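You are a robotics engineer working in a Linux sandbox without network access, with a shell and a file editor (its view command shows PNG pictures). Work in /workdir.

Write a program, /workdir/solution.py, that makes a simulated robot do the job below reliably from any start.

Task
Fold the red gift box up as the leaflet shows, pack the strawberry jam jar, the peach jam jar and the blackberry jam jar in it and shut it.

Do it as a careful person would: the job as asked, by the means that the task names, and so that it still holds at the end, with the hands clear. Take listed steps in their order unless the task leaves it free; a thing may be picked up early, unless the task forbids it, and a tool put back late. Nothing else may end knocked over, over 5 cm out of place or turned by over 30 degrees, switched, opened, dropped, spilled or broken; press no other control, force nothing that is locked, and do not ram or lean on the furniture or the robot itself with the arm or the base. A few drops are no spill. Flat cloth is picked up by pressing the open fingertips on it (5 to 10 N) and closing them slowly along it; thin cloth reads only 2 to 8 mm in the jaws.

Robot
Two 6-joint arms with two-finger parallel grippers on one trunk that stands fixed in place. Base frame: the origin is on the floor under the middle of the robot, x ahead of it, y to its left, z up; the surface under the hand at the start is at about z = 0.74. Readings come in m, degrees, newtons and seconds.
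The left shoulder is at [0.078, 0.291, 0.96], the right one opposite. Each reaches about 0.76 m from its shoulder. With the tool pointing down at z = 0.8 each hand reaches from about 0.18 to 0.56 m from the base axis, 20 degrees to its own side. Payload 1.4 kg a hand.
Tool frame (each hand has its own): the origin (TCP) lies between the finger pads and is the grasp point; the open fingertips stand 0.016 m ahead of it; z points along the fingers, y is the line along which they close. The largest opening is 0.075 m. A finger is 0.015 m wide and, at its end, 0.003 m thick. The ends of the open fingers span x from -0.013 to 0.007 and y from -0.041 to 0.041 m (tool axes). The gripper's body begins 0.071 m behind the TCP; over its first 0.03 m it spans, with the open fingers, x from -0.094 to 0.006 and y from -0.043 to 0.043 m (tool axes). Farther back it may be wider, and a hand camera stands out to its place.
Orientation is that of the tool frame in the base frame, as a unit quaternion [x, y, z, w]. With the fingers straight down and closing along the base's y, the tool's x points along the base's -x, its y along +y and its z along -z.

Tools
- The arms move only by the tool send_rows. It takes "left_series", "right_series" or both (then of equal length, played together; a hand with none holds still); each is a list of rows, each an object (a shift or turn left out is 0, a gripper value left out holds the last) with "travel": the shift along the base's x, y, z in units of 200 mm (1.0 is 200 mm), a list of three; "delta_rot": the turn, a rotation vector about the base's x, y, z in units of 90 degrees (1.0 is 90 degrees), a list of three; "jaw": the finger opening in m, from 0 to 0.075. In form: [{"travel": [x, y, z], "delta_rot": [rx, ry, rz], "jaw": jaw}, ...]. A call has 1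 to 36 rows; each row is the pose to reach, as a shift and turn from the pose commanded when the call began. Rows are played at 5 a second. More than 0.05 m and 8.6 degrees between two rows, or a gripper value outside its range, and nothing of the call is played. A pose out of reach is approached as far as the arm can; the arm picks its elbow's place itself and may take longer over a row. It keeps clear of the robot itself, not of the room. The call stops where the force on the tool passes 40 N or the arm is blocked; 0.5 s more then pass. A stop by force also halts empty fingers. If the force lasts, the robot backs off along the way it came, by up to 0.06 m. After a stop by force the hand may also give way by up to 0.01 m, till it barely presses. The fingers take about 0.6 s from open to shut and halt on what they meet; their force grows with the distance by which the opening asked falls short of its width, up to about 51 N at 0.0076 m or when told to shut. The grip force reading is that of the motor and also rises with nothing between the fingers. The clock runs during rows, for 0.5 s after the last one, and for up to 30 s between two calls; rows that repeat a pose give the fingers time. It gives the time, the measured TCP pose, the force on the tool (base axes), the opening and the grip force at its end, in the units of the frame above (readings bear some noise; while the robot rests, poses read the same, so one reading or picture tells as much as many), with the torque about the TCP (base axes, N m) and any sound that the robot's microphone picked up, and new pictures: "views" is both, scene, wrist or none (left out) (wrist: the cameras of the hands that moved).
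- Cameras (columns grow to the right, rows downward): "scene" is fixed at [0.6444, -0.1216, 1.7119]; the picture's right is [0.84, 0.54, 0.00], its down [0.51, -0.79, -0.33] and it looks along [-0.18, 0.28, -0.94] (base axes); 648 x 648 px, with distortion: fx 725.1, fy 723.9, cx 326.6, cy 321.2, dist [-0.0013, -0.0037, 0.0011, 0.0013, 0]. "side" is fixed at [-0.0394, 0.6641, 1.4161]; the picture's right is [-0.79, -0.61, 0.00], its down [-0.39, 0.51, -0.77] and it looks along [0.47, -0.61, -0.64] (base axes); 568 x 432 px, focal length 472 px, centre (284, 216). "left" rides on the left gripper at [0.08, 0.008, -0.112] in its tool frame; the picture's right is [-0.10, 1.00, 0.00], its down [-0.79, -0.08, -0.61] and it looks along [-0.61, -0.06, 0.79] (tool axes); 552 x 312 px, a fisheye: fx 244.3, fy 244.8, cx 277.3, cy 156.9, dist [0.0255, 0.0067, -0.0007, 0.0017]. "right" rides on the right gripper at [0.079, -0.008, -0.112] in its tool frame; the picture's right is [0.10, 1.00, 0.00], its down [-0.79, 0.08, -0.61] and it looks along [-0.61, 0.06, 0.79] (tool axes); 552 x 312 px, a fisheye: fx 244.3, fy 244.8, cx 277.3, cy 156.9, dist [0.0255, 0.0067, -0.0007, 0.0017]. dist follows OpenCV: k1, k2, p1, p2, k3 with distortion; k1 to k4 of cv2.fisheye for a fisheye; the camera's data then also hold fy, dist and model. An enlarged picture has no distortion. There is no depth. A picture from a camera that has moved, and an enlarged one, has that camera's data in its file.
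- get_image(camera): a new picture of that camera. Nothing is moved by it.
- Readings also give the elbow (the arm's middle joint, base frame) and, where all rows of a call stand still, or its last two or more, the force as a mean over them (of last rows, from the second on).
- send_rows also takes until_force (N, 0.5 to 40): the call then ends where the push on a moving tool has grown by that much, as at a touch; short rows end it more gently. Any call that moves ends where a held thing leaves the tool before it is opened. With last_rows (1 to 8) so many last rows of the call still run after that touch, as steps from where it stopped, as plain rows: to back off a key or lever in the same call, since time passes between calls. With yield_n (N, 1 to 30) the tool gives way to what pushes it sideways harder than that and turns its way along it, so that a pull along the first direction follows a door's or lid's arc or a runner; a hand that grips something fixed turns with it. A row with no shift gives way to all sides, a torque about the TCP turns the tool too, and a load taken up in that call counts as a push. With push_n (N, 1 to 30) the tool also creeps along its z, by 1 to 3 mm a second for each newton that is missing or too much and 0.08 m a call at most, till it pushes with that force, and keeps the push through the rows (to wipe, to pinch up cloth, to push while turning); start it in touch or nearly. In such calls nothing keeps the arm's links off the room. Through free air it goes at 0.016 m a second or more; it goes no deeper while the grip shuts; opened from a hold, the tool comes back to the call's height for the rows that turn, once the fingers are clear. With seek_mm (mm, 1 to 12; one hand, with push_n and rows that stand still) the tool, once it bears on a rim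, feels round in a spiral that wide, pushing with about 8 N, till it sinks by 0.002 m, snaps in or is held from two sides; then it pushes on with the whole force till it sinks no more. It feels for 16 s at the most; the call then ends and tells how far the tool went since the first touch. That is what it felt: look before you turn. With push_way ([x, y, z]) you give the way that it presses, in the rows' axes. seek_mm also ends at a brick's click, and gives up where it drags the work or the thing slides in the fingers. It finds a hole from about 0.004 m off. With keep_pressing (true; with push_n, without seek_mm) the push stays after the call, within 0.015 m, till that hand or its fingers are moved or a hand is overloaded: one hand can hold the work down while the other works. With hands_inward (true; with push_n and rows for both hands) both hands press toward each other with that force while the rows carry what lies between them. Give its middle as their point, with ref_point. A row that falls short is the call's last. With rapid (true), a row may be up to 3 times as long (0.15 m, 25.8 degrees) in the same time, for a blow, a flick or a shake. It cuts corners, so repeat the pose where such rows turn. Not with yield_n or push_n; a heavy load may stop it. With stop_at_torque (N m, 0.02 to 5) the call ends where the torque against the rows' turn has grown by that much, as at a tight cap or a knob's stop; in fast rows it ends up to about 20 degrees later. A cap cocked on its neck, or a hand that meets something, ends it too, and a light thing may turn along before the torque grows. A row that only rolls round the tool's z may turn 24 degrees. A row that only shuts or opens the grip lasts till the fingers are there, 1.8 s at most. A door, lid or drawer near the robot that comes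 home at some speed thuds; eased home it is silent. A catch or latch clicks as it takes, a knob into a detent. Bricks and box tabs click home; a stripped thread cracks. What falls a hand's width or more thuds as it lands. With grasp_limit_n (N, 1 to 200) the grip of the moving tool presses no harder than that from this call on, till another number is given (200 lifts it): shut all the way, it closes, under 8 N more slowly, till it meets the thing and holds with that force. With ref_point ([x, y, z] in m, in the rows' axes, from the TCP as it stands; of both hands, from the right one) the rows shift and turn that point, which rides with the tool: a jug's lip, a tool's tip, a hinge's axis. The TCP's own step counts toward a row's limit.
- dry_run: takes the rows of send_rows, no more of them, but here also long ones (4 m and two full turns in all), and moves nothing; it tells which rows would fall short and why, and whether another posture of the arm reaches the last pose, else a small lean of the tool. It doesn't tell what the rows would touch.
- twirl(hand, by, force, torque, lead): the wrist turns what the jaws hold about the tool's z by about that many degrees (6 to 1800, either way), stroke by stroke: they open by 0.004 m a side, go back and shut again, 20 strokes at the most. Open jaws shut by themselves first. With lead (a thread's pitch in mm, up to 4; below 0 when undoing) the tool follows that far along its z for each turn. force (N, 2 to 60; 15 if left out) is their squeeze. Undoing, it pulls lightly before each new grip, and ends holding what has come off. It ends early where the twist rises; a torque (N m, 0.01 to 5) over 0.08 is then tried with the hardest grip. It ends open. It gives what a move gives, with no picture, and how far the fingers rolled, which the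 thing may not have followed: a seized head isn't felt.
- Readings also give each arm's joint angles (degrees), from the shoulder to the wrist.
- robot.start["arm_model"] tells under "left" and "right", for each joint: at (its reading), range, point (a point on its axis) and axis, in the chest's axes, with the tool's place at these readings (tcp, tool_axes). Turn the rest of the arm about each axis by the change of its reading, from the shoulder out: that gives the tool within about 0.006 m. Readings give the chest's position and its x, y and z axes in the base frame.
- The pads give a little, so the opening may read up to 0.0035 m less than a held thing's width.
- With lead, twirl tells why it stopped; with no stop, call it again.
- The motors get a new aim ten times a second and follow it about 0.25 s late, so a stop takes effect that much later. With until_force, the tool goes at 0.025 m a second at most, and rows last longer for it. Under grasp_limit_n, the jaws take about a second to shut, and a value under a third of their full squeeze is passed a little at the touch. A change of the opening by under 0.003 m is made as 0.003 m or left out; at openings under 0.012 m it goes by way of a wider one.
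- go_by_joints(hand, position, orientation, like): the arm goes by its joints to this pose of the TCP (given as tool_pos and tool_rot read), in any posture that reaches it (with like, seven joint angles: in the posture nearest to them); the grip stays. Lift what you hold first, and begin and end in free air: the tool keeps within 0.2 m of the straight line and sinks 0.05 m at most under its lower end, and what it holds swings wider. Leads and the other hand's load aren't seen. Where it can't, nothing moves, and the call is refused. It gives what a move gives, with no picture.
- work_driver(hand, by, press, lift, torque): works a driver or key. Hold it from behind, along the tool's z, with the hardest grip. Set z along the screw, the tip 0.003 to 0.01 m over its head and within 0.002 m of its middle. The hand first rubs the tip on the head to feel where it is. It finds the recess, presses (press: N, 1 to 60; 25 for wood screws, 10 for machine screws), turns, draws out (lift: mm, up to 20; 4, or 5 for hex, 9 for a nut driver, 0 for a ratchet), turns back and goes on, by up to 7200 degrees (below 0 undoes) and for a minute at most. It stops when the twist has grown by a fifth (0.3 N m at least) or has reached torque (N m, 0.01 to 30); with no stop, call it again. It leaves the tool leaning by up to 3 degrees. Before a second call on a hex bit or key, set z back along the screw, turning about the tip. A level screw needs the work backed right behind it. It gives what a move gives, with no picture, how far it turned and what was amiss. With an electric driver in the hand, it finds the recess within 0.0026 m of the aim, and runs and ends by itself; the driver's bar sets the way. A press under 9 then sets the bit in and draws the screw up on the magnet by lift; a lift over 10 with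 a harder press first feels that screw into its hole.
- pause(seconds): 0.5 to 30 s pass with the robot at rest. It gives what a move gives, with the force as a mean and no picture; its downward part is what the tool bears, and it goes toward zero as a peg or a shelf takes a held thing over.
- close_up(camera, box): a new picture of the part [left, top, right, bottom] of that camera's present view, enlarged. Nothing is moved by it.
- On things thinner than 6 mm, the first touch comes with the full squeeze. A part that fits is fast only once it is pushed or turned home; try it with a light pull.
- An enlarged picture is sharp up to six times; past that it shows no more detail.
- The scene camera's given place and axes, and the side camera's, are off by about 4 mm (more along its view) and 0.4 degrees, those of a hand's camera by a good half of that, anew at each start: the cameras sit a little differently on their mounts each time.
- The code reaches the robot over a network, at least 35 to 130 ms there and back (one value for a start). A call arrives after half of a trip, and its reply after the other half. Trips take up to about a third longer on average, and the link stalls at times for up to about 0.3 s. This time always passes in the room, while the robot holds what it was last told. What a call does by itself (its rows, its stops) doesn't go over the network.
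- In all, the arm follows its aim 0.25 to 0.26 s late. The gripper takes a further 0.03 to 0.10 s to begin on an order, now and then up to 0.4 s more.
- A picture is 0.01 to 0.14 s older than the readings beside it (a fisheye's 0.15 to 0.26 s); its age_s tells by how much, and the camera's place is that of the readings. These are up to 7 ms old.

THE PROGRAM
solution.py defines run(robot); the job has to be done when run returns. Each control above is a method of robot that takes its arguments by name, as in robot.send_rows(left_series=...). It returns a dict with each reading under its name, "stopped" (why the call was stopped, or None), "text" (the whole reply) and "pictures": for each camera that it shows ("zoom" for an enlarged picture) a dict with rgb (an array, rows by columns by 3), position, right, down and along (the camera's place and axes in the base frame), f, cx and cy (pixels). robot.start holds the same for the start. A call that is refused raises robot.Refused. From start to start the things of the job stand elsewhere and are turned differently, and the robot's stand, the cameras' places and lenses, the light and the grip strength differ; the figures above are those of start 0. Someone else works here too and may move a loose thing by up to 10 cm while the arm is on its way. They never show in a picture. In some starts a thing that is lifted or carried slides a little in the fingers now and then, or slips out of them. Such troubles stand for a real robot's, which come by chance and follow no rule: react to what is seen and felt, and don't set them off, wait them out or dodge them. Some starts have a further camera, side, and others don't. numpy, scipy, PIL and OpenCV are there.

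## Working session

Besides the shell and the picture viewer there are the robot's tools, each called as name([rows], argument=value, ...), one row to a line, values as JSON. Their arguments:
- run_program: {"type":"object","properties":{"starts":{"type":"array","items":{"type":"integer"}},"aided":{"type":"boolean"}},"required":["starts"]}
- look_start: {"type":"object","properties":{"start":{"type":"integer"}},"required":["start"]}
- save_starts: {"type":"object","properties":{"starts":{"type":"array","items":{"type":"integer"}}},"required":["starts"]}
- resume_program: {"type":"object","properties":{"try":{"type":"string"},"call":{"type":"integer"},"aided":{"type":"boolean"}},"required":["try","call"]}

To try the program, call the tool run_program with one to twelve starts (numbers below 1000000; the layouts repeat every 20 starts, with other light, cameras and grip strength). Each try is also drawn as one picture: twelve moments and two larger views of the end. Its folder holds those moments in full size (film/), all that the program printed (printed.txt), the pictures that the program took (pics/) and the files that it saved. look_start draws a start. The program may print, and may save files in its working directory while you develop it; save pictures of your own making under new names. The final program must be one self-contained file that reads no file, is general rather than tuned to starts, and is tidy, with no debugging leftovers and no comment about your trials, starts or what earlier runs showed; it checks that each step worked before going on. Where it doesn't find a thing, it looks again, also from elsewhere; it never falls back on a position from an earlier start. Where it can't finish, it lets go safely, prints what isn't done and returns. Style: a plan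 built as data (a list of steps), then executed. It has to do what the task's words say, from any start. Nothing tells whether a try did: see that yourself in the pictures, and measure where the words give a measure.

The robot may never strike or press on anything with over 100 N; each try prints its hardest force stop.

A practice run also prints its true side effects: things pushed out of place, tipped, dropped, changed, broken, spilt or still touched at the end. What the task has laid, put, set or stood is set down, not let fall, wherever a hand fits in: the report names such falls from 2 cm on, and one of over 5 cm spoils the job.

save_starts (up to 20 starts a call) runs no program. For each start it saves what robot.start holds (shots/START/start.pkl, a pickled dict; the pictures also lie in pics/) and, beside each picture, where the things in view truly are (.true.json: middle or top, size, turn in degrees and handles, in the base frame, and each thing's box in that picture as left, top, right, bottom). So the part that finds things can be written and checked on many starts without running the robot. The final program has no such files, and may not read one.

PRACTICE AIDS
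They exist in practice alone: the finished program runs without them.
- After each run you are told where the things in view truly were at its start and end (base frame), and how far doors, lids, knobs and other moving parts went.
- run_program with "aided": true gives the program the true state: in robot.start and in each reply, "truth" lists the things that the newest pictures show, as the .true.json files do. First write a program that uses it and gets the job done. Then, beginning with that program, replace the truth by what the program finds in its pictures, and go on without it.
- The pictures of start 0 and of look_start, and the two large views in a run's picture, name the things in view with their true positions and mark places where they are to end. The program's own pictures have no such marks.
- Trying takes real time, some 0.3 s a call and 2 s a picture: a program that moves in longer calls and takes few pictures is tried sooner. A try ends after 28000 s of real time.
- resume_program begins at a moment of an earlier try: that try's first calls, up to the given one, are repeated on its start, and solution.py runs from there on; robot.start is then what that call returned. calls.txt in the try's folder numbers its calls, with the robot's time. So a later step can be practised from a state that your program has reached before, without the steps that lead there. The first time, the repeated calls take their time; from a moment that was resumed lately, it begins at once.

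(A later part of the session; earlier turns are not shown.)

```bash
cd /workdir; cat src/a_geometry.py src/b_arm.py src/c_box.py
```

```text
"""Fold the red gift box, pack the three jam jars in it and shut it.

Lengths are in mm, angles in degrees, forces in N.  Poses are 4 x 4 matrices.
The box frame has x along the box (to its right), y toward the lid and z up
from the table.  An end of the box is -1 (left) or +1 (right).
"""
from collections import namedtuple
from functools import lru_cache
from itertools import product

import cv2
import numpy as np
from numpy.linalg import inv, norm
from scipy.sparse.csgraph import dijkstra
from scipy.spatial import cKDTree
from scipy.spatial.distance import cdist
from scipy.spatial.transform import Rotation

TABLE = 740.0
X, Y, Z = np.eye(3)
HANDS = ('left', 'right')
OTHER = {'left': 'right', 'right': 'left'}


class Trouble(Exception):
    """A step did not go as planned; it may be tried again."""


# ---------------------------------------------------------------- geometry

def unit(v):
    v = np.asarray(v, float)
    return v / (norm(v, axis=-1, keepdims=True) + 1e-12)


def sin(angle):
    return np.sin(np.radians(angle))


def cos(angle):
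    return np.cos(np.radians(angle))


def heading(angle):
    return np.array([cos(angle), sin(angle), 0.0])


def rot(axis, angle):
    x, y, z = axis
    K = np.array([[0, -z, y], [z, 0, -x], [-y, x, 0.0]])
    return np.eye(3) + sin(angle) * K + (1 - cos(angle)) * K @ K


def turn_of(R):
    return np.degrees(Rotation.from_matrix(R).as_rotvec())


def pose(R=np.eye(3), p=(0, 0, 0)):
    T = np.eye(4)
    T[:3, :3], T[:3, 3] = R, p
    return T


def shift(*p):
    return pose(p=np.hstack(p))


def twist(x):
    return pose(rot(unit(x[3:]), norm(x[3:])), x[:3])


def apply(T, points):
    return np.asarray(points, float) @ T[:3, :3].T + T[:3, 3]


def on_table(x, y, yaw):
    return pose(rot(Z, yaw), (x, y, TABLE))


def place_of(T):
    return np.array([T[0, 3], T[1, 3], np.degrees(np.arctan2(T[1, 0], T[0, 0]))])


def apart(A, B):
    """Distance and angle between two poses."""
    return norm(B[:3, 3] - A[:3, 3]), norm(turn_of(B[:3, :3] @ A[:3, :3].T))


def blend(A, B, t):
    w = turn_of(B[:3, :3] @ A[:3, :3].T)
    return pose(rot(unit(w), t * norm(w)) @ A[:3, :3], A[:3, 3] + t * (B[:3, 3] - A[:3, 3]))


def polyline(corners, step):
    return np.vstack([np.linspace(a, b, int(norm(np.subtract(b, a)) / step) + 1, endpoint=False)
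                      for a, b in zip(corners, corners[1:])] + [corners[-1]])


def solve_robustly(residuals, start, scale, spread, mean=0.0, rounds=3):
    """Least squares that discounts outliers, with a Gaussian prior on the unknowns."""
    x, spread = np.array(start, float), np.asarray(spread, float)
    for _ in range(rounds):
        r = residuals(x)
        J = np.array([(residuals(x + d) - r) / 1e-3 for d in np.eye(len(x)) * 1e-3]).T
        w = 1 / (scale ** 2 + r ** 2)
        H = J.T @ (J * w[:, None]) + np.diag(spread ** -2.0)
        x = x - np.linalg.solve(H, J.T @ (w * r) + (x - mean) / spread ** 2)
    return x, residuals(x), np.sqrt(np.diag(inv(H)))


# ---------------------------------------------------------------- the arms

JOINTS = [0, 1, 3, 4, 5, 6]
STIFFNESS = np.array([80, 80, 80, 10, 10, 10.0])      # of the joints, N m per radian
LINK_WEIGHTS = np.array([1.47, 0.98, 0.47, 0.4, 0.7]) * 9.81
# How far a joint trails its command: by friction, by more of it for each N m, by weight that is not made up for.
FRICTION = np.array([0.31, 0.1, 0.1, 0.6, 0.54, 0.6])
GEAR_FRICTION = np.array([0, 0.118, 0.16, 0.78, 0.9, 0.7])
DROOP = np.array([0, 0.008, 0.043, 0, 0, 0])
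# What lies between a motor's reading and its link: sag per N m, free play, backlash.
SAG = np.array([0, 0.045, 0.01, 0.35, 0.2, 0.3])
PLAY = np.array([0, 0, 0, 0.15, 0.15, 0.15])
BACKLASH = np.array([0.14, 0.06, 0.02, 0.075, 0.09, 0.12])
# The unknowns of an arm: the pose of its foot, its joints' offsets, the pose of its camera.
ERROR_MEAN = np.r_[0, 0, -1.3, 0, -0.8, 0, 0, 0.55, np.zeros(10)]
ERROR_SPREAD = np.r_[14, 6, 2, 0.25, 0.3, 0.35, 0.35, 0.15, 0.35, 2.2, 1.7, 1.6, 2.3, 1.3, 2, 0.2, 0.2, 0.2]
FREE = np.zeros(6)
TIP = np.array([0, 0, 16.0])
OPEN = 75
LINK_RADIUS = 42
MOST_GIVE = 92      # commanded much farther beyond what it presses on, an arm counts as blocked


def read_pose(reply, side):
    return pose(Rotation.from_quat(reply[side + '_tool_rot']).as_matrix(),
                np.multiply(reply[side + '_tool_pos'], 1000))


def camera_pose(picture):
    axes = np.c_[picture['right'], picture['down'], picture['along']]
    return pose(Rotation.from_matrix(axes).as_matrix(), np.multiply(picture['position'], 1000))


@lru_cache(maxsize=None)
def hand_points(gap):
    """Points on the surface of a hand, in its tool frame."""
    parts = []
    for s in (-1, 1):
        for z, y, back in (((16, -15, -32, -50, -68), (0, 0, 2, 4, 4), (-6, -38, -55, -94, -94)),
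                           ((16, -10, -32, -50, -68), (2.5, 7, 18, 27, 27), (-6, -32, -55, -94, -94))):
            for t in (0, 0.33, 0.67, 1):
                parts.append(np.c_[6 + t * (np.array(back) - 6), s * (gap / 2 + np.array(y)), z])
    rack = max(44, 65 - gap / 2)
    for z, front, back, y in ((-64, 6, -94, 44), (-86, 6, -94, 44), (-68, -5, -85, rack), (-86, -5, -85, rack)):
        parts.append([(front, y, z), (front, -y, z), (back, -y, z), (back, y, z), (front, y, z)])
    parts += [[(-44 + 29 * cos(a), 29 * sin(a), z) for z in (-86, -200)] for a in range(0, 360, 60)]
    parts.append([(-15, 0, -123), (75, 0, -123)])
    parts += [[(85 + x, y, -121 + z) for y in (-19, 19)] for x, z in ((15, 0), (-15, 0), (0, 15), (0, -15))]
    return np.vstack([polyline(part, 13) for part in parts])


class Chain:
    """The kinematics of one arm, as its motors read."""

    def __init__(self, start, side):
        model = start['arm_model'][side]
        chest = pose(np.array(start['chest axes']).T, np.multiply(start['chest position'], 1000))
        self.q0 = np.array(model['at'])[JOINTS]
        self.limits = np.array(model['range'])[JOINTS]
        self.points = apply(chest, np.array(model['point'])[JOINTS] * 1000)
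        self.axes = unit(np.array(model['axis'])[JOINTS] @ chest[:3, :3].T)
        axes = Rotation.from_matrix(chest[:3, :3] @ np.array(model['tool_axes']).T).as_matrix()
        self.T0 = pose(axes, apply(chest, np.multiply(model['tcp'], 1000)))

    def links(self, q):
        """The tool's pose and each joint's place and axis."""
        R, p, points, axes = np.eye(3), np.zeros(3), [], []
        for point, axis, angle in zip(self.points, self.axes, q - self.q0):
            points.append(R @ point + p)
            axes.append(R @ axis)
            Q = rot(axis, angle)
            p, R = p + R @ (point - Q @ point), R @ Q
        return pose(R, p) @ self.T0, np.array(points), np.array(axes)

    def tool(self, q):
        return self.links(q)[0]

    def jacobian(self, q):
        """The tool's pose and its motion (m, radians) for a radian of each joint."""
        T, points, axes = self.links(q)
        return T, np.vstack([np.cross(axes, T[:3, 3] - points).T / 1000, axes.T])

    def load(self, q, push=FREE):
        """Joint torques (N m) from the arm's weight, less those of a push by the tool."""
        T, P, axes = self.links(q)
        centres = np.array([(P[1] + P[2]) / 2, (P[2] + P[3]) / 2, (P[3] + P[4]) / 2, P[5],
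                            apply(T, [-35, 0, -110])])
        torque = np.zeros(6)
        for j in range(1, 6):
            lever = LINK_WEIGHTS[j - 1:] @ (centres[j - 1:] - P[j]) / 1000
            torque[j] = axes[j, 1] * lever[0] - axes[j, 0] * lever[1]
        return torque - self.jacobian(q)[1].T @ push if push.any() else torque

    def reach(self, G, q, rounds=30):
        """Joint angles near q that give the pose G, and by how much they miss it."""
        weight = np.array([1, 1, 1, 0.2, 0.2, 0.2])
        for _ in range(rounds):
            T, J = self.jacobian(q)
            miss = weight * np.r_[(G[:3, 3] - T[:3, 3]) / 1000, np.radians(turn_of(G[:3, :3] @ T[:3, :3].T))]
            if norm(miss) < 2e-5:
                break
            J = J * weight[:, None]
            step = np.degrees(np.linalg.solve(J.T @ J + 1e-5 * np.eye(6), J.T @ miss))
            q = np.clip(q + step * min(1, 25 / (max(abs(step)) + 1e-9)), *self.limits.T)
        return q, norm(miss) * 1000

    def posture(self, G):
        """The elbow-up joint angles for a pose, in closed form; None out of reach."""
        P, A = self.points, self.axes
        out0 = np.cross(A[1], Z)
        out0 *= np.sign(out0 @ (P[3] - P[0]))
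        across0, z0, z = np.cross(Z, out0), self.T0[:3, 2], G[:3, 2]
        wrist0 = P[5] + A[5] * ((P[4] - P[5]) @ A[5])
        wrist = apply(G @ inv(self.T0), wrist0)
        out = unit((wrist - P[0]) * [1, 1, 0])

        def plane(v, way):
            return complex(v @ way, -v[2])
        upper, fore, last = (plane(v, out0) for v in (P[2] - P[1], P[3] - P[2], wrist0 - P[3]))
        hand = plane(z, out) / (abs(plane(z, out)) + 1e-12) * abs(last)
        span = plane(wrist - P[0], out) - plane(P[1] - P[0], out0) - hand
        k = (abs(upper) ** 2 + abs(span) ** 2 - abs(fore) ** 2) / (2 * abs(upper) * abs(span))
        if abs(k) >= 1:
            return None
        elbow = span / abs(span) * abs(upper) * np.exp(-1j * np.arccos(k))
        t = np.angle([elbow / upper, (span - elbow) / fore, hand / last])
        change = np.degrees([np.arctan2(out @ across0, out @ out0), t[0], t[1] - t[0], t[2] - t[1],
                             np.arcsin(z0 @ across0) - np.arcsin(np.clip(z @ np.cross(Z, out), -1, 1)), 0])
        sign = np.sign((A * [Z, across0, across0, across0, np.cross(across0, wrist0 - P[3]), z0]).sum(1))
        change *= sign
        rest = self.tool(self.q0 + change)[:3, :3].T @ G[:3, :3]
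        change[5] = sign[5] * np.degrees(np.arctan2(rest[1, 0], rest[0, 0]))
        middle = self.limits.mean(1)
        return (self.q0 + change - middle + 180) % 360 - 180 + middle

    def margin(self, q):
        """How far a posture is from the nearest joint limit, or from an elbow that is nearly straight."""
        return -99 if q is None else min((q - self.limits[:, 0]).min(), (self.limits[:, 1] - q).min(), q[2] - 32)


Row = namedtuple('Row', 'command q way push jaw')


class Arm:
    """One arm: where its tool truly is, and what to command to get it somewhere."""

    def __init__(self, start, side):
        self.side, self.chain = side, Chain(start, side)
        self.errors = ERROR_MEAN
        self.mount = inv(read_pose(start, side)) @ camera_pose(start['pictures'][side])
        self.read(start)
        self.row = Row(read_pose(start, side), self.q, np.zeros(6), FREE, OPEN)
        self.bias, self.cargo = np.zeros(6), np.zeros((0, 3))

    def read(self, reply):
        coarse = np.array(reply[self.side + '_joint angles'], float)[JOINTS]
        self.q = self.chain.reach(read_pose(reply, self.side), coarse, 4)[0]
        self.gap = reply[self.side + '_finger_gap'] * 1000
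        self.force = np.array(reply[self.side + '_wrist_force'])

    def true_pose(self, q, way=0.0, push=FREE, errors=None):
        """The tool's true pose at readings q; way tells how each joint last turned."""
        e = self.errors if errors is None else errors
        load = self.chain.load(q, push)
        bent = q + e[6:12] + SAG * (load - [0, 8, 5, 0, 0, 0]) + PLAY * np.tanh(load / 0.1) - BACKLASH * way
        foot = shift(self.chain.points[0])
        return foot @ twist(e[:6]) @ inv(foot) @ self.chain.tool(bent)

    def camera(self, q, way, push=FREE, errors=None):
        e = self.errors if errors is None else errors
        return self.true_pose(q, way, push, e) @ twist(e[12:]) @ self.mount

    @property
    def now(self):
        return self.true_pose(self.q, self.row.way, self.row.push)

    @property
    def aim(self):
        return self.true_pose(self.row.q, self.row.way, self.row.push)

    def posture(self, G):
        """About the readings at which the tool truly has the pose G; None out of reach."""
        q = self.chain.posture(G @ shift(0, 0, -10))
        return q if q is None else self.chain.posture(G @ inv(self.true_pose(q)) @ self.chain.tool(q))

    def solve(self, G, q, way=0.0, push=FREE):
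        """The readings near q at which the tool truly has the pose G."""
        for _ in range(3):
            q, miss = self.chain.reach(G @ inv(self.true_pose(q, way, push)) @ self.chain.tool(q), q)
        if miss > 3:
            raise Trouble(f'out of the {self.side} arm\'s reach')
        return q

    def make_row(self, q, way, push, jaw):
        """Command beyond q by what joint friction and the wanted push take up."""
        load = self.chain.load(q, push)
        lag = way * (FRICTION + GEAR_FRICTION * abs(load)) - DROOP * load
        T, J = self.chain.jacobian(q)
        give = np.degrees(J.T @ push / STIFFNESS)
        give *= min(1, MOST_GIVE / (apart(T, self.chain.tool(q + give))[0] + 1e-9))
        return Row(self.chain.tool(q + lag + give + self.bias), q, way, push, jaw)

    def body(self, q, gap):
        """Points on the hand and what it carries, and points along the middle of the links."""
        joints = self.chain.links(q)[1]
        links = np.vstack([np.linspace(a, b, 8) for a, b in zip(joints[1:5], joints[2:6])])
        return apply(self.true_pose(q), np.vstack([hand_points(round(gap)), self.cargo])), links


# ---------------------------------------------------------------- the box

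Panel = namedtuple('Panel', 'parent crease axis outline')
END = {-1: 'L', 1: 'R'}
HAND_AT = {-1: 'left', 1: 'right'}
CARD = 3.0


def cut_blank():
    """The panels of the flat blank, each after the one that it hangs on."""
    def across(half):
        return half + [(-x, y) for x, y in half[::-1] if x]

    def along(half):
        return half + [(x, -y) for x, y in half[::-1]]
    panels = {
        'base': (None, (0, 0), X, across([(90.7, -46.6), (90.7, 46.6)])),
        'front': ('base', (0, -46.6), -X,
                  across([(0, -93.4), (5.4, -95), (9.3, -99), (11, -104.2), (87.5, -104.2), (87.5, -46.6)])),
        'back': ('base', (0, 46.6), X, across([(87.5, 46.6), (87.5, 104.4)])),
        'lid': ('back', (0, 104.4), X, across([(80, 104.4), (80, 194.6)])),
        'tuck': ('lid', (0, 194.6), X,
                 across([(74.6, 194.6), (74.6, 223), (73, 231.8), (68.3, 238.8), (61.3, 243.6), (52.4, 245.2)]))}
    ear = [(87.4, 49.8), (125.4, 49.8), (129.4, 53.9), (129.4, 86.5), (104.6, 101.1), (87.4, 102.2)]
    wing = [(79.4, 107.2), (87, 108.6), (95.5, 112.2), (103.5, 117.8), (112, 125.5), (120, 134.5),
            (127.9, 145.2), (127.9, 170.2), (79.4, 187.3)]
    for e, end in END.items():
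        for name, parent, crease, outline in (
                ('front ear', 'front', 87.4, [(x, -y) for x, y in ear]),
                ('back ear', 'back', 87.4, ear),
                ('wing', 'lid', 79.4, wing),
                ('outer', 'base', 90.7, along([(90.7, 46.8), (96, 47.8), (149.2, 47.8)])),
                ('top', 'outer' + end, 149.2, along([(149.2, 43.7), (155.7, 43.7)])),
                ('inner', 'top' + end, 155.7, along([(155.7, 43.7), (211, 40.7), (211, 10), (214, 8.2)]))):
            panels[name + end] = (parent, (e * crease, 0), -e * Y, [(e * x, y) for x, y in outline])
    return {name: Panel(parent, np.r_[crease, CARD / 2], axis, np.array([(*p, CARD / 2) for p in outline]))
            for name, (parent, crease, axis, outline) in panels.items()}


def fill(outline, step=5):
    """Points all over a panel."""
    low, high = outline.min(0), outline.max(0)
    contour = outline[:, :2].astype('f4')
    grid = [(x, y, CARD / 2) for x in np.arange(low[0], high[0], step) for y in np.arange(low[1], high[1], step)
            if cv2.pointPolygonTest(contour, (float(x), float(y)), False) > 0]
    return np.vstack([polyline([*outline, outline[0]], step), *grid])


PANELS = cut_blank()
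FACES = {name: fill(panel.outline) for name, panel in PANELS.items()}
RIMS = {name: polyline([*panel.outline, panel.outline[0]], 6) for name, panel in PANELS.items()}
FLAT = dict.fromkeys(PANELS, 0.0)


def frames(angles, B=np.eye(4)):
    """For each panel, the move that takes it from the flat blank to where it is."""
    out = {}
    for name, panel in PANELS.items():
        R = rot(panel.axis, angles.get(name, 0))
        out[name] = out.get(panel.parent, B) @ pose(R, panel.crease - R @ panel.crease)
    return out


def surface(angles, B=np.eye(4)):
    return np.vstack([apply(T, FACES[name]) for name, T in frames(angles, B).items()])


def lineage(name):
    return [name] + lineage(PANELS[name].parent) if name else []


def face(name, angles):
    """A panel's crease, its direction away from the crease and its inner normal, in the box frame."""
    panel, T = PANELS[name], frames(angles)[name]
    return apply(T, panel.crease), T[:3, :3] @ np.cross(Z, panel.axis), T[:3, 2]
```

```bash
cd /workdir; cat src/d_vision.py
```

```text
# ---------------------------------------------------------------- pictures

class View:
    """A picture, its camera's pose, and which pixels show red card or bare table."""

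    def __init__(self, picture, T=None):
        self.picture = picture
        self.T = camera_pose(picture) if T is None else T
        self.rgb = cv2.GaussianBlur(picture['rgb'].astype('f4'), (0, 0), 0.8)
        r, g, b = np.moveaxis(self.rgb, 2, 0)
        warm, yellow = (r - g) / (r + g + 10), (g - b) / (g + b + 10)
        self.red = (warm > 0.27) & (yellow < 0.2) & (r > 22)
        wood = (warm < 0.2) & (yellow > 0.07) & (g > 45)
        hue = [np.median(c[wood]) if wood.any() else 0 for c in (warm, yellow)]
        self.wood = wood & (warm < hue[0] + 0.09) & (yellow > 0.62 * hue[1])

    def project(self, points, T=None):
        p, T = self.picture, self.T if T is None else T
        d = (np.reshape(points, (-1, 3)) - T[:3, 3]) @ T[:3, :3]
        k = p.get('dist')
        if p.get('model') == 'fisheye':
            r = np.hypot(d[:, 0], d[:, 1]) + 1e-9
            t = np.arctan2(r, d[:, 2])
            xy = d[:, :2] * (t * np.polyval([*k[3::-1], 1], np.minimum(t * t, 2.5)) / r)[:, None]
        else:
            xy = d[:, :2] / np.maximum(d[:, 2:], 1)
            if k is not None:
                x, y = xy.T
                r2 = np.minimum(x * x + y * y, 2)
                g = 1 + r2 * (k[0] + r2 * k[1])
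                xy = np.c_[x * g + 2 * k[2] * x * y + k[3] * (r2 + 2 * x * x),
                           y * g + k[2] * (r2 + 2 * y * y) + 2 * k[3] * x * y]
        return xy * [p['f'], p.get('fy', p['f'])] + [p['cx'], p['cy']]

    def from_above(self, image, xs, ys, z):
        """The image as a map of the level plane at z; index it by [x, y]."""
        gx, gy = np.meshgrid(xs, ys, indexing='ij')
        pixels = self.project(np.stack([gx, gy, np.full(gx.shape, z)], -1))
        return sample(image, pixels.reshape(*gx.shape, 2))

    def draw(self, placed, names=PANELS, mask=None):
        """The outline of panels, as this camera would see it."""
        mask = np.zeros(self.red.shape, 'u1') if mask is None else mask.copy()
        for name in names:
            rim = RIMS[name]
            faces = self.project(apply(placed[name], np.vstack([rim - Z, rim + Z])))
            for polygon in np.clip(faces * 8, -2e4, 2e4).round().astype('i4').reshape(2, -1, 2):
                cv2.fillPoly(mask, [polygon], 1, shift=3)
        return mask

    def rim_points(self, placed):
        """Points of the box's silhouette: their panels, places and outward normals in the picture."""
        mask, found = self.draw(placed), []
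        for index, (name, rim) in enumerate(RIMS.items()):
            T = placed[name]
            points = apply(T, (rim[1:] + rim[:-1]) / 2)
            u = self.project(points)
            along = unit(self.project(points + unit(np.diff(rim, axis=0)) @ T[:3, :3].T) - u)
            thick = self.project(points + T[:3, 2]) - u
            for normal in (along[:, ::-1] * [1, -1], along[:, ::-1] * [-1, 1]):
                edge = points + T[:3, 2] * CARD / 2 * np.sign((thick * normal).sum(1))[:, None]
                found.append(np.c_[np.full(len(edge), index), edge, normal])
        found = np.vstack(found)
        beyond = self.project(found[:, 1:4])[:, None] + found[:, None, 4:] * np.array([1.6, 3, 5])[:, None]
        found = found[sample(1 - mask, beyond).min(1) > 0.5]
        return found[:, 0].astype(int), found[:, 1:4], found[:, 4:]

    def find_rim(self, points, normals, reach, T=None):
        """Look along the normals for where red card meets the table."""
        steps = np.arange(-reach - 3, reach + 3.01, 0.5)
        u = self.project(points, T)
        pixels = u[:, None] + normals[:, None] * steps[:, None]
        green = sample(self.rgb[..., 1], pixels)
        fits = (sample(self.red, pixels)[:, :-12] > 0.6) & (sample(self.wood, pixels)[:, 12:] > 0.6)
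        rise = (green[:, 7:-5] - green[:, 5:-7]) / (green[:, 12:] + 5)
        offset, good = strongest(rise, fits, steps[6:-6])
        return u + normals * offset[:, None], good


def sample(image, pixels):
    pixels = np.asarray(pixels, 'f4')
    return cv2.remap(image.astype('f4'), pixels[..., 0], pixels[..., 1], cv2.INTER_LINEAR)


def strongest(rise, fits, steps):
    """For each row of rise, the place of its best peak between the steps, and whether it has one."""
    score = np.where(fits, rise * (1 - 0.3 * abs(steps) / steps[-1]), 0)
    rows, best = np.arange(len(rise)), np.clip(score.argmax(1), 1, len(steps) - 2)
    before, peak, after = (rise[rows, best + k] for k in (-1, 0, 1))
    nudge = 0.25 * (before - after) / np.minimum(before - 2 * peak + after, -1e-6)
    return steps[best] + nudge, (score[rows, best] > 0.06) & (abs(nudge) < 0.8)


def locate_camera(view, B, reaches, spread):
    """The camera's true pose, from the outline of the flat blank at B; also how many edge points agree."""
    placed, x = frames(FLAT, B), np.zeros(6)
    _, points, normals = view.rim_points(placed)
    for reach in reaches:
        if len(points) < 30:
            return view.T, 0
        seen, good = view.find_rim(points, normals, reach, view.T @ twist(x))
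        if good.sum() < 30:
            return view.T, 0

        def misses(x):
            return ((view.project(points[good], view.T @ twist(x)) - seen[good]) * normals[good]).sum(1)
        x, miss, _ = solve_robustly(misses, x, reach / 5, spread)
    return view.T @ twist(x), int((abs(miss) < 0.6).sum())


def search_box(view, angles, around=None):
    """The rough place (x, y, yaw) of the box with these folds, anywhere on the table or around a place."""
    cell, size = 5, 321
    centre = np.array([400.0, 150.0]) if around is None else around[:2]
    xs, ys = (c + cell * (np.arange(size) - size // 2) for c in centre)
    evidence = view.from_above(view.red.astype('f4') - view.wood, xs, ys, TABLE)
    reach = 70 if around is None else 28
    best = (-np.inf, None)
    for yaw in np.arange(-180, 180, 4.0) if around is None else around[2] + np.arange(-48, 49, 4.0):
        mask = view.draw(frames(angles, on_table(*centre, yaw)))
        shape = view.from_above(mask, xs[90:-90], ys[90:-90], TABLE)
        score = cv2.matchTemplate(evidence, shape, cv2.TM_CCORR)[90 - reach:91 + reach, 90 - reach:91 + reach]
        cells = np.unravel_index(score.argmax(), score.shape)
        if score.max() > best[0]:
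            best = (score.max(), np.r_[centre + cell * (np.array(cells) - reach), yaw])
    return best[1]


def fit_box(views, place, angles, doubts, reaches=(8, 5, 3, 2)):
    """Fit the box's place, and the folds named in doubts (with their spreads), to its silhouette.

    Gives the place, the angles, how uncertain each unknown stays and the share of the rim that agrees.
    """
    names = list(doubts)
    mean = np.r_[place, [angles[name] for name in names]]
    spread = np.r_[20, 20, 10, list(doubts.values())]
    hangs_on = np.array([[name in lineage(panel) for name in names] for panel in PANELS]).reshape(len(PANELS), -1)
    x = mean.copy()
    for reach in reaches:
        B = on_table(*x[:3])
        placed = frames({**angles, **dict(zip(names, x[3:]))}, B)
        misses, slopes, scales, in_sight = [np.zeros(0)], [np.zeros((0, len(x)))], [np.zeros(0)], 0
        for view in views:
            panels, points, normals = view.rim_points(placed)
            if not len(points):
                continue
            near = 2.5 if view.picture.get('model') == 'fisheye' else 1
            seen, good = view.find_rim(points, normals, reach * near)
            u = view.project(points)
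            in_sight += (sample(view.red | view.wood, u[:, None] + normals[:, None] * [[-3], [3]]).min(1) > 0.5).sum()
            motions = [np.tile(X, (len(points), 1)), np.tile(Y, (len(points), 1)),
                       np.cross(Z, points - B[:3, 3]) * np.radians(1)]
            for k, name in enumerate(names):
                T, panel = placed[name], PANELS[name]
                swing = np.cross(T[:3, :3] @ panel.axis, points - apply(T, panel.crease))
                motions.append(swing * np.radians(1) * hangs_on[panels, k, None])
            slope = np.array([((view.project(points + m / 10) - u) * normals).sum(1) * 10 for m in motions]).T
            misses.append(((u - seen) * normals).sum(1)[good])
            slopes.append(slope[good])
            scales.append(np.full(good.sum(), reach * near / 3))
        miss, slope, scale = np.concatenate(misses), np.vstack(slopes), np.concatenate(scales)
        x0 = x
        x, miss, doubt = solve_robustly(lambda x: miss + slope @ (x - x0), x, scale, spread, mean)
    agreeing = (abs(miss) < 1.5 * scale).sum()
    return x[:3], {**angles, **dict(zip(names, x[3:]))}, doubt, agreeing / max(in_sight, 25)
```

```bash
cd /workdir; cat src/e_rig.py src/f_room.py
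```

```text
# ---------------------------------------------------------------- moving

Aim = namedtuple('Aim', 'T push jaw', defaults=(FREE, None))


def lean(toward, tilt, camera):
    """Tool axes: the fingers point down, tilted toward a level direction; the camera's side is given."""
    x = unit([camera[0], camera[1], 0])
    return rot(np.cross(unit([toward[0], toward[1], 0]), Z), tilt) @ np.c_[x, np.cross(-Z, x), -Z]


def at(place, R, point=TIP, force=None, jaw=None):
    """The aim that puts a point of the tool at a place, pushing there with a force."""
    push = FREE if force is None else np.r_[force, np.cross(R @ point, force) / 1000]
    return Aim(pose(R, place - R @ point), push, jaw)


def fingertip(R, toward, gap, corner=0):
    """The end of the pad of the finger that lies toward a direction."""
    return TIP + [corner, np.sign(R[:, 1] @ toward) * gap / 2, 0]


def placed(B, aim):
    return Aim(B @ aim.T, (aim.push.reshape(2, 3) @ B[:3, :3].T).ravel(), aim.jaw)


def backed(aim, distance):
    """The same aim, drawn back along the fingers and without its push."""
    return Aim(aim.T @ shift(0, 0, -distance), FREE, aim.jaw)


def raised(aim, height):
    return Aim(shift(0, 0, height) @ aim.T, FREE, aim.jaw)


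class Rig:
    """Both arms, and the calls that move them."""

    def __init__(self, robot):
        self.robot = robot
        self.arms = {side: Arm(robot.start, side) for side in HANDS}
        self.clicks = 0
        self.adrift = set()     # the hands whose commanded pose is known only roughly

    def move(self, hand, aims, speed=20, spin=5, rest=2, **options):
        """Take the tool through the aims on straight lines, by at most speed mm and spin degrees a row."""
        arm, rows = self.arms[hand], []
        last, row = Aim(arm.aim, arm.row.push, arm.row.jaw), arm.row
        for aim in aims:
            aim = aim._replace(jaw=last.jaw if aim.jaw is None else aim.jaw)
            distance, angle = apart(last.T, aim.T)
            count = int(np.ceil(max(distance / speed, angle / spin, norm((aim.push - last.push)[:3]) / 2.5,
                                    abs(aim.jaw - last.jaw) / max(speed, 5), 0.1)))
            steps = np.arange(1, count + 1.0)
            if rest and aim.T is aims[-1].T and distance > 8 * count:
                steps = np.insert(steps, -1, count - 0.25)
            for t in steps / count:
                push = last.push + t * (aim.push - last.push)
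                q = arm.solve(blend(last.T, aim.T, t), row.q, row.way, push)
                way = np.clip(row.way + (q - row.q) / 0.12, -1, 1)
                row = arm.make_row(q, way, push, last.jaw + t * (aim.jaw - last.jaw))
                rows.append(row)
            last = aim
        return self.play({hand: rows + [row] * rest}, **options)

    def swing(self, routes, jaw=None, rest=2, **options):
        """Take free arms through postures, joint by joint; the fingers go to jaw at the end."""
        plans = {}
        for hand, route in routes.items():
            arm = self.arms[hand]
            if hand in self.adrift:
                self.anchor(hand)
            arm.bias, row, plans[hand] = np.zeros(6), arm.row, []
            for goal in route:
                for q in np.linspace(row.q, goal, int(abs(goal - row.q).max() / 6.5) + 2)[1:]:
                    way = np.clip(row.way + (q - row.q) / 0.12, -1, 1)
                    row = arm.make_row(q, way, FREE, row.jaw)
                    plans[hand].append(row)
                plans[hand].append(row)
            plans[hand].append(row if jaw is None else row._replace(jaw=jaw))
        count = max(map(len, plans.values())) + rest - 2
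        return self.play({hand: rows + rows[-1:] * (count - len(rows)) for hand, rows in plans.items()}, **options)

    def grip(self, hand, jaw, force=200, rows=4):
        """Move the fingers alone; gives the opening at which they end."""
        arm = self.arms[hand]
        self.play({hand: [arm.row._replace(jaw=jaw)] * rows}, grasp_limit_n=force)
        return arm.gap

    def settle(self, hand, tolerance=2.5, limit=1):
        """Nudge an arm until its fingertips are where they are aimed, by at most limit degrees a joint."""
        arm = self.arms[hand]
        for _ in range(3):
            if norm(apply(arm.now, TIP) - apply(arm.aim, TIP)) < tolerance:
                break
            row, miss = arm.row, arm.row.q - arm.q
            off = abs(miss) > 0.2
            arm.bias = np.clip(arm.bias + (miss - 0.15 * np.sign(miss)) * (off & (miss * row.way > 0)), -limit, limit)
            self.play({hand: [arm.make_row(row.q, np.where(off, np.sign(miss), row.way), row.push, row.jaw)] * 2})

    def anchor(self, hand):
        """Rows count from the pose last commanded, which a stop leaves unknown: command a known one."""
        arm = self.arms[hand]
        T, like = arm.row.command, np.zeros(7)
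        like[JOINTS] = arm.q
        try:
            arm.read(self.robot.go_by_joints(hand=hand, position=list(T[:3, 3] / 1000), like=list(like),
                                             orientation=list(Rotation.from_matrix(T[:3, :3]).as_quat())))
            self.adrift.discard(hand)
        except self.robot.Refused:
            pass

    def play(self, plans, slips=3, **options):
        """Send the hands' rows, in as many calls as it takes; go on after a stop for card shifting in the fingers."""
        queue, commands = [], {hand: self.arms[hand].row.command for hand in plans}
        for rows in zip(*plans.values()):
            rows = dict(zip(plans, rows))
            count = int(max(max(np.divide(apart(commands[h], rows[h].command), (46, 8.2))) for h in rows)) + 1
            queue += [{h: row._replace(command=blend(commands[h], row.command, k / count)) for h, row in rows.items()}
                      for k in range(1, count + 1)]
            commands = {h: row.command for h, row in rows.items()}
        while queue:
            batch = queue[:36]
            series = {hand + '_series': [self.order(hand, rows[hand]) for rows in batch] for hand in plans}
            reply = self.robot.send_rows(**series, **options)
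            for arm in self.arms.values():
                arm.read(reply)
            for hand, row in batch[-1].items():
                self.arms[hand].row = row
            self.clicks += 'click' in str(reply.get('heard'))
            stop = reply['stopped'] or next((key for key in reply if 'out of reach' in key), None)
            if not stop:
                queue = queue[36:]
                continue
            for hand in HANDS if reply['stopped'] else plans:
                arm = self.arms[hand]
                before, arm.row = arm.row, Row(read_pose(reply, hand), arm.q, np.zeros(6), FREE, arm.row.jaw)
                self.adrift.add(hand)
                if hand not in plans and before.push.any() and slips:
                    self.play({hand: [before] * 2}, 0)
            if 'left the tool' not in stop or not slips:
                raise Trouble(stop)
            done = int(''.join(filter(str.isdigit, stop.split('row')[-1][:4])) or 1)
            rest = queue[min(done, len(batch)) - 1:]
            return self.play({hand: [rows[hand] for rows in rest] for hand in plans}, slips - 1, **options)

    def order(self, hand, row):
        start = self.arms[hand].row.command
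        return {'travel': list((row.command[:3, 3] - start[:3, 3]) / 200),
                'delta_rot': list(turn_of(row.command[:3, :3] @ start[:3, :3].T) / 90),
                'jaw': float(row.jaw) / 1000}


# ---------------------------------------------------------------- the room

JAR_WIDTH, JAR_HEIGHT = 42.0, 35.0


class Room:
    """The table's front edge, the loose jars, and how far each spot is from something low or tall."""
    CELL = 5
    XS, YS = np.arange(100, 860, CELL), np.arange(-700, 800, CELL)
    LOW, TALL = TABLE + 14, TABLE + 230

    def __init__(self):
        self.edge, self.jars = 0.0, {}
        self.taken = self.low = np.zeros((len(self.XS), len(self.YS)), bool)
        self.measure()

    def survey(self, view, known):
        """Map what is neither bare table nor among the known pixels; the tray is what lies under the jars."""
        def mapped(image):
            return view.from_above(image, self.XS, self.YS, TABLE) > 0.5
        green = view.rgb[..., 1]
        bare, known = mapped(view.wood & (green > 0.5 * np.median(green[view.wood]))), mapped(known)
        seen = mapped(np.ones(green.shape)) & ~known
        ahead = abs(self.YS) < 450
        share = (bare & seen)[:, ahead].sum(1) / (seen[:, ahead].sum(1) + 5)
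        self.edge = self.XS[np.argmax(share > 0.5)]
        taken = (seen & ~bare & (self.XS[:, None] > self.edge + 10)).astype('u1')
        taken = cv2.morphologyEx(taken, cv2.MORPH_CLOSE, np.ones((5, 5)))
        self.taken = cv2.morphologyEx(taken, cv2.MORPH_OPEN, np.ones((4, 4))) > 0
        cells = np.stack(np.meshgrid(self.XS, self.YS, indexing='ij'), -1)
        self.low = np.any([norm(cells - jar[:2], axis=2) < 115 for jar in self.jars.values()], axis=0)
        self.measure()

    def measure(self):
        self.spaces = [np.minimum(cv2.distanceTransform((~(self.taken & kind)).astype('u1'), cv2.DIST_L2, 5), 99)
                       * self.CELL for kind in (self.low, ~self.low)]

    def clearance(self, points):
        """Each point's distance from the things on the table."""
        i, j = (np.clip(np.round((points[..., k] - axis[0]) / self.CELL), 0, len(axis) - 1).astype(int)
                for k, axis in enumerate((self.XS, self.YS)))
        things = [(space[i, j], top) for space, top in zip(self.spaces, (self.LOW, self.TALL))]
        things += [(norm(points[..., :2] - top[:2], axis=-1) - JAR_WIDTH / 2, top[2]) for top in self.jars.values()]
        return np.min([np.hypot(np.maximum(beside, 0), np.maximum(points[..., 2] - top, 0))
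                       for beside, top in things], axis=0)


class Space:
    """What one arm has to keep clear of."""

    def __init__(self, job, hand):
        self.arm, self.room, other = job.arms[hand], job.room, job.arms[OTHER[hand]]
        self.shoulders = np.array([arm.chain.points[0, :2] for arm in job.arms.values()])
        self.trees = [cKDTree(points) for points in (*other.body(other.q, other.gap), surface(job.angles, job.B))]

    def from_trunk(self, q, gap):
        """How far the hand stays out of the space that the robot keeps free round its stand and shoulders."""
        points = apply(self.arm.chain.tool(q), hand_points(round(gap)))
        stand = np.hypot(np.maximum(points[:, 0] - 155, 0), np.maximum(points[:, 2] - 895, 0)) - 18
        columns = np.hypot(cdist(points[:, :2], self.shoulders).min(1), np.maximum(points[:, 2] - 1050, 0)) - 100
        return min(stand.min(), columns.min())

    def ease(self, aims):
        """The least room (mm, or degrees of a joint) that the arm has at these aims, box and other arm aside."""
        least = np.inf
        for aim in aims:
            q, gap = self.arm.posture(aim.T), aim.jaw or 0
            if q is None:
                return -99
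            points = apply(aim.T, hand_points(round(gap))[::2])
            wrist = self.arm.chain.links(q)[1][3:]
            least = min(least, self.arm.chain.margin(q), self.from_trunk(q, gap) + 5,
                        self.room.clearance(points).min() - 3, self.room.clearance(wrist).min() - LINK_RADIUS + 5)
        return least

    def clearance(self, q, gap):
        hand, links = self.arm.body(q, gap)
        found = [hand[:, 2].min() - TABLE, self.from_trunk(q, gap) + 8]
        for points, radius in ((hand, 0), (links, LINK_RADIUS)):
            found.append(self.room.clearance(points).min() - radius)
            for tree, thickness in zip(self.trees, (18, 18 + LINK_RADIUS, CARD / 2)):
                near = tree.query(points, distance_upper_bound=radius + thickness + 30)[0].min()
                found.append(near - radius - thickness)
        return min(found)

    def route(self, start, goal, gap):
        """Postures that lead from start to goal, with straight joint moves between them."""
        chain, stops = self.arm.chain, [start, goal]
        for q in (start, goal):
            T = chain.tool(q)
            level = (T[:3, 3] - chain.points[0]) * [1, 1, 0]
            upright = pose(lean(X, 0, -level), T[:3, 3])
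            home = (np.array([330, chain.points[0, 1] * 1.25, 1000]) - T[:3, 3])
            for back, move, straighten in ((45, 0 * Z, 0), (0, 50 * Z, 0), (50, 60 * Z, 0), (110, 20 * Z, 0),
                                           (0, 130 * Z, 0.3), (40, 170 * Z, 0.6), (0, home, 0), (0, home, 1)):
                stops.append(chain.posture(shift(move) @ blend(T, upright, straighten) @ shift(0, 0, -back)))
        for t, up in product((0.3, 0.7), (0, 70)):
            stops.append(chain.posture(shift(0, 0, up) @ blend(chain.tool(start), chain.tool(goal), t)))
        stops = np.array(stops[:2] + [q for q in stops[2:] if chain.margin(q) > 3])
        at_ends = np.array([self.clearance(q, gap) for q in (start, goal)]) - 2
        weight = np.array([8, 8, 6, 4, 4, 1.5])     # about how many mm the hand goes for a degree of each joint

        def is_free(a, b, slack):
            way = np.linspace(a, b, int(norm((b - a) * weight) / 18) + 2)
            needed = np.minimum(14, (at_ends + 0.12 * cdist(way * weight, stops[:2] * weight)).min(1)) - slack
            return all(self.clearance(way[k], gap) > needed[k] for k in np.argsort(np.arange(len(way)) % 4))
        for slack in (0, 4, 9):
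            costs, free = cdist(stops, stops, 'chebyshev') + 10, set()
            while (before := dijkstra(costs, indices=0, return_predecessors=True)[1])[1] >= 0:
                path = [1]
                while path[0]:
                    path.insert(0, before[path[0]])
                for leg in zip(path, path[1:]):
                    if leg not in free and not is_free(*stops[list(leg)], slack):
                        costs[leg] = np.inf
                        break
                    free.add(leg)
                else:
                    return stops[path[1:]]
        raise Trouble(f'no free way for the {self.arm.side} arm')
```

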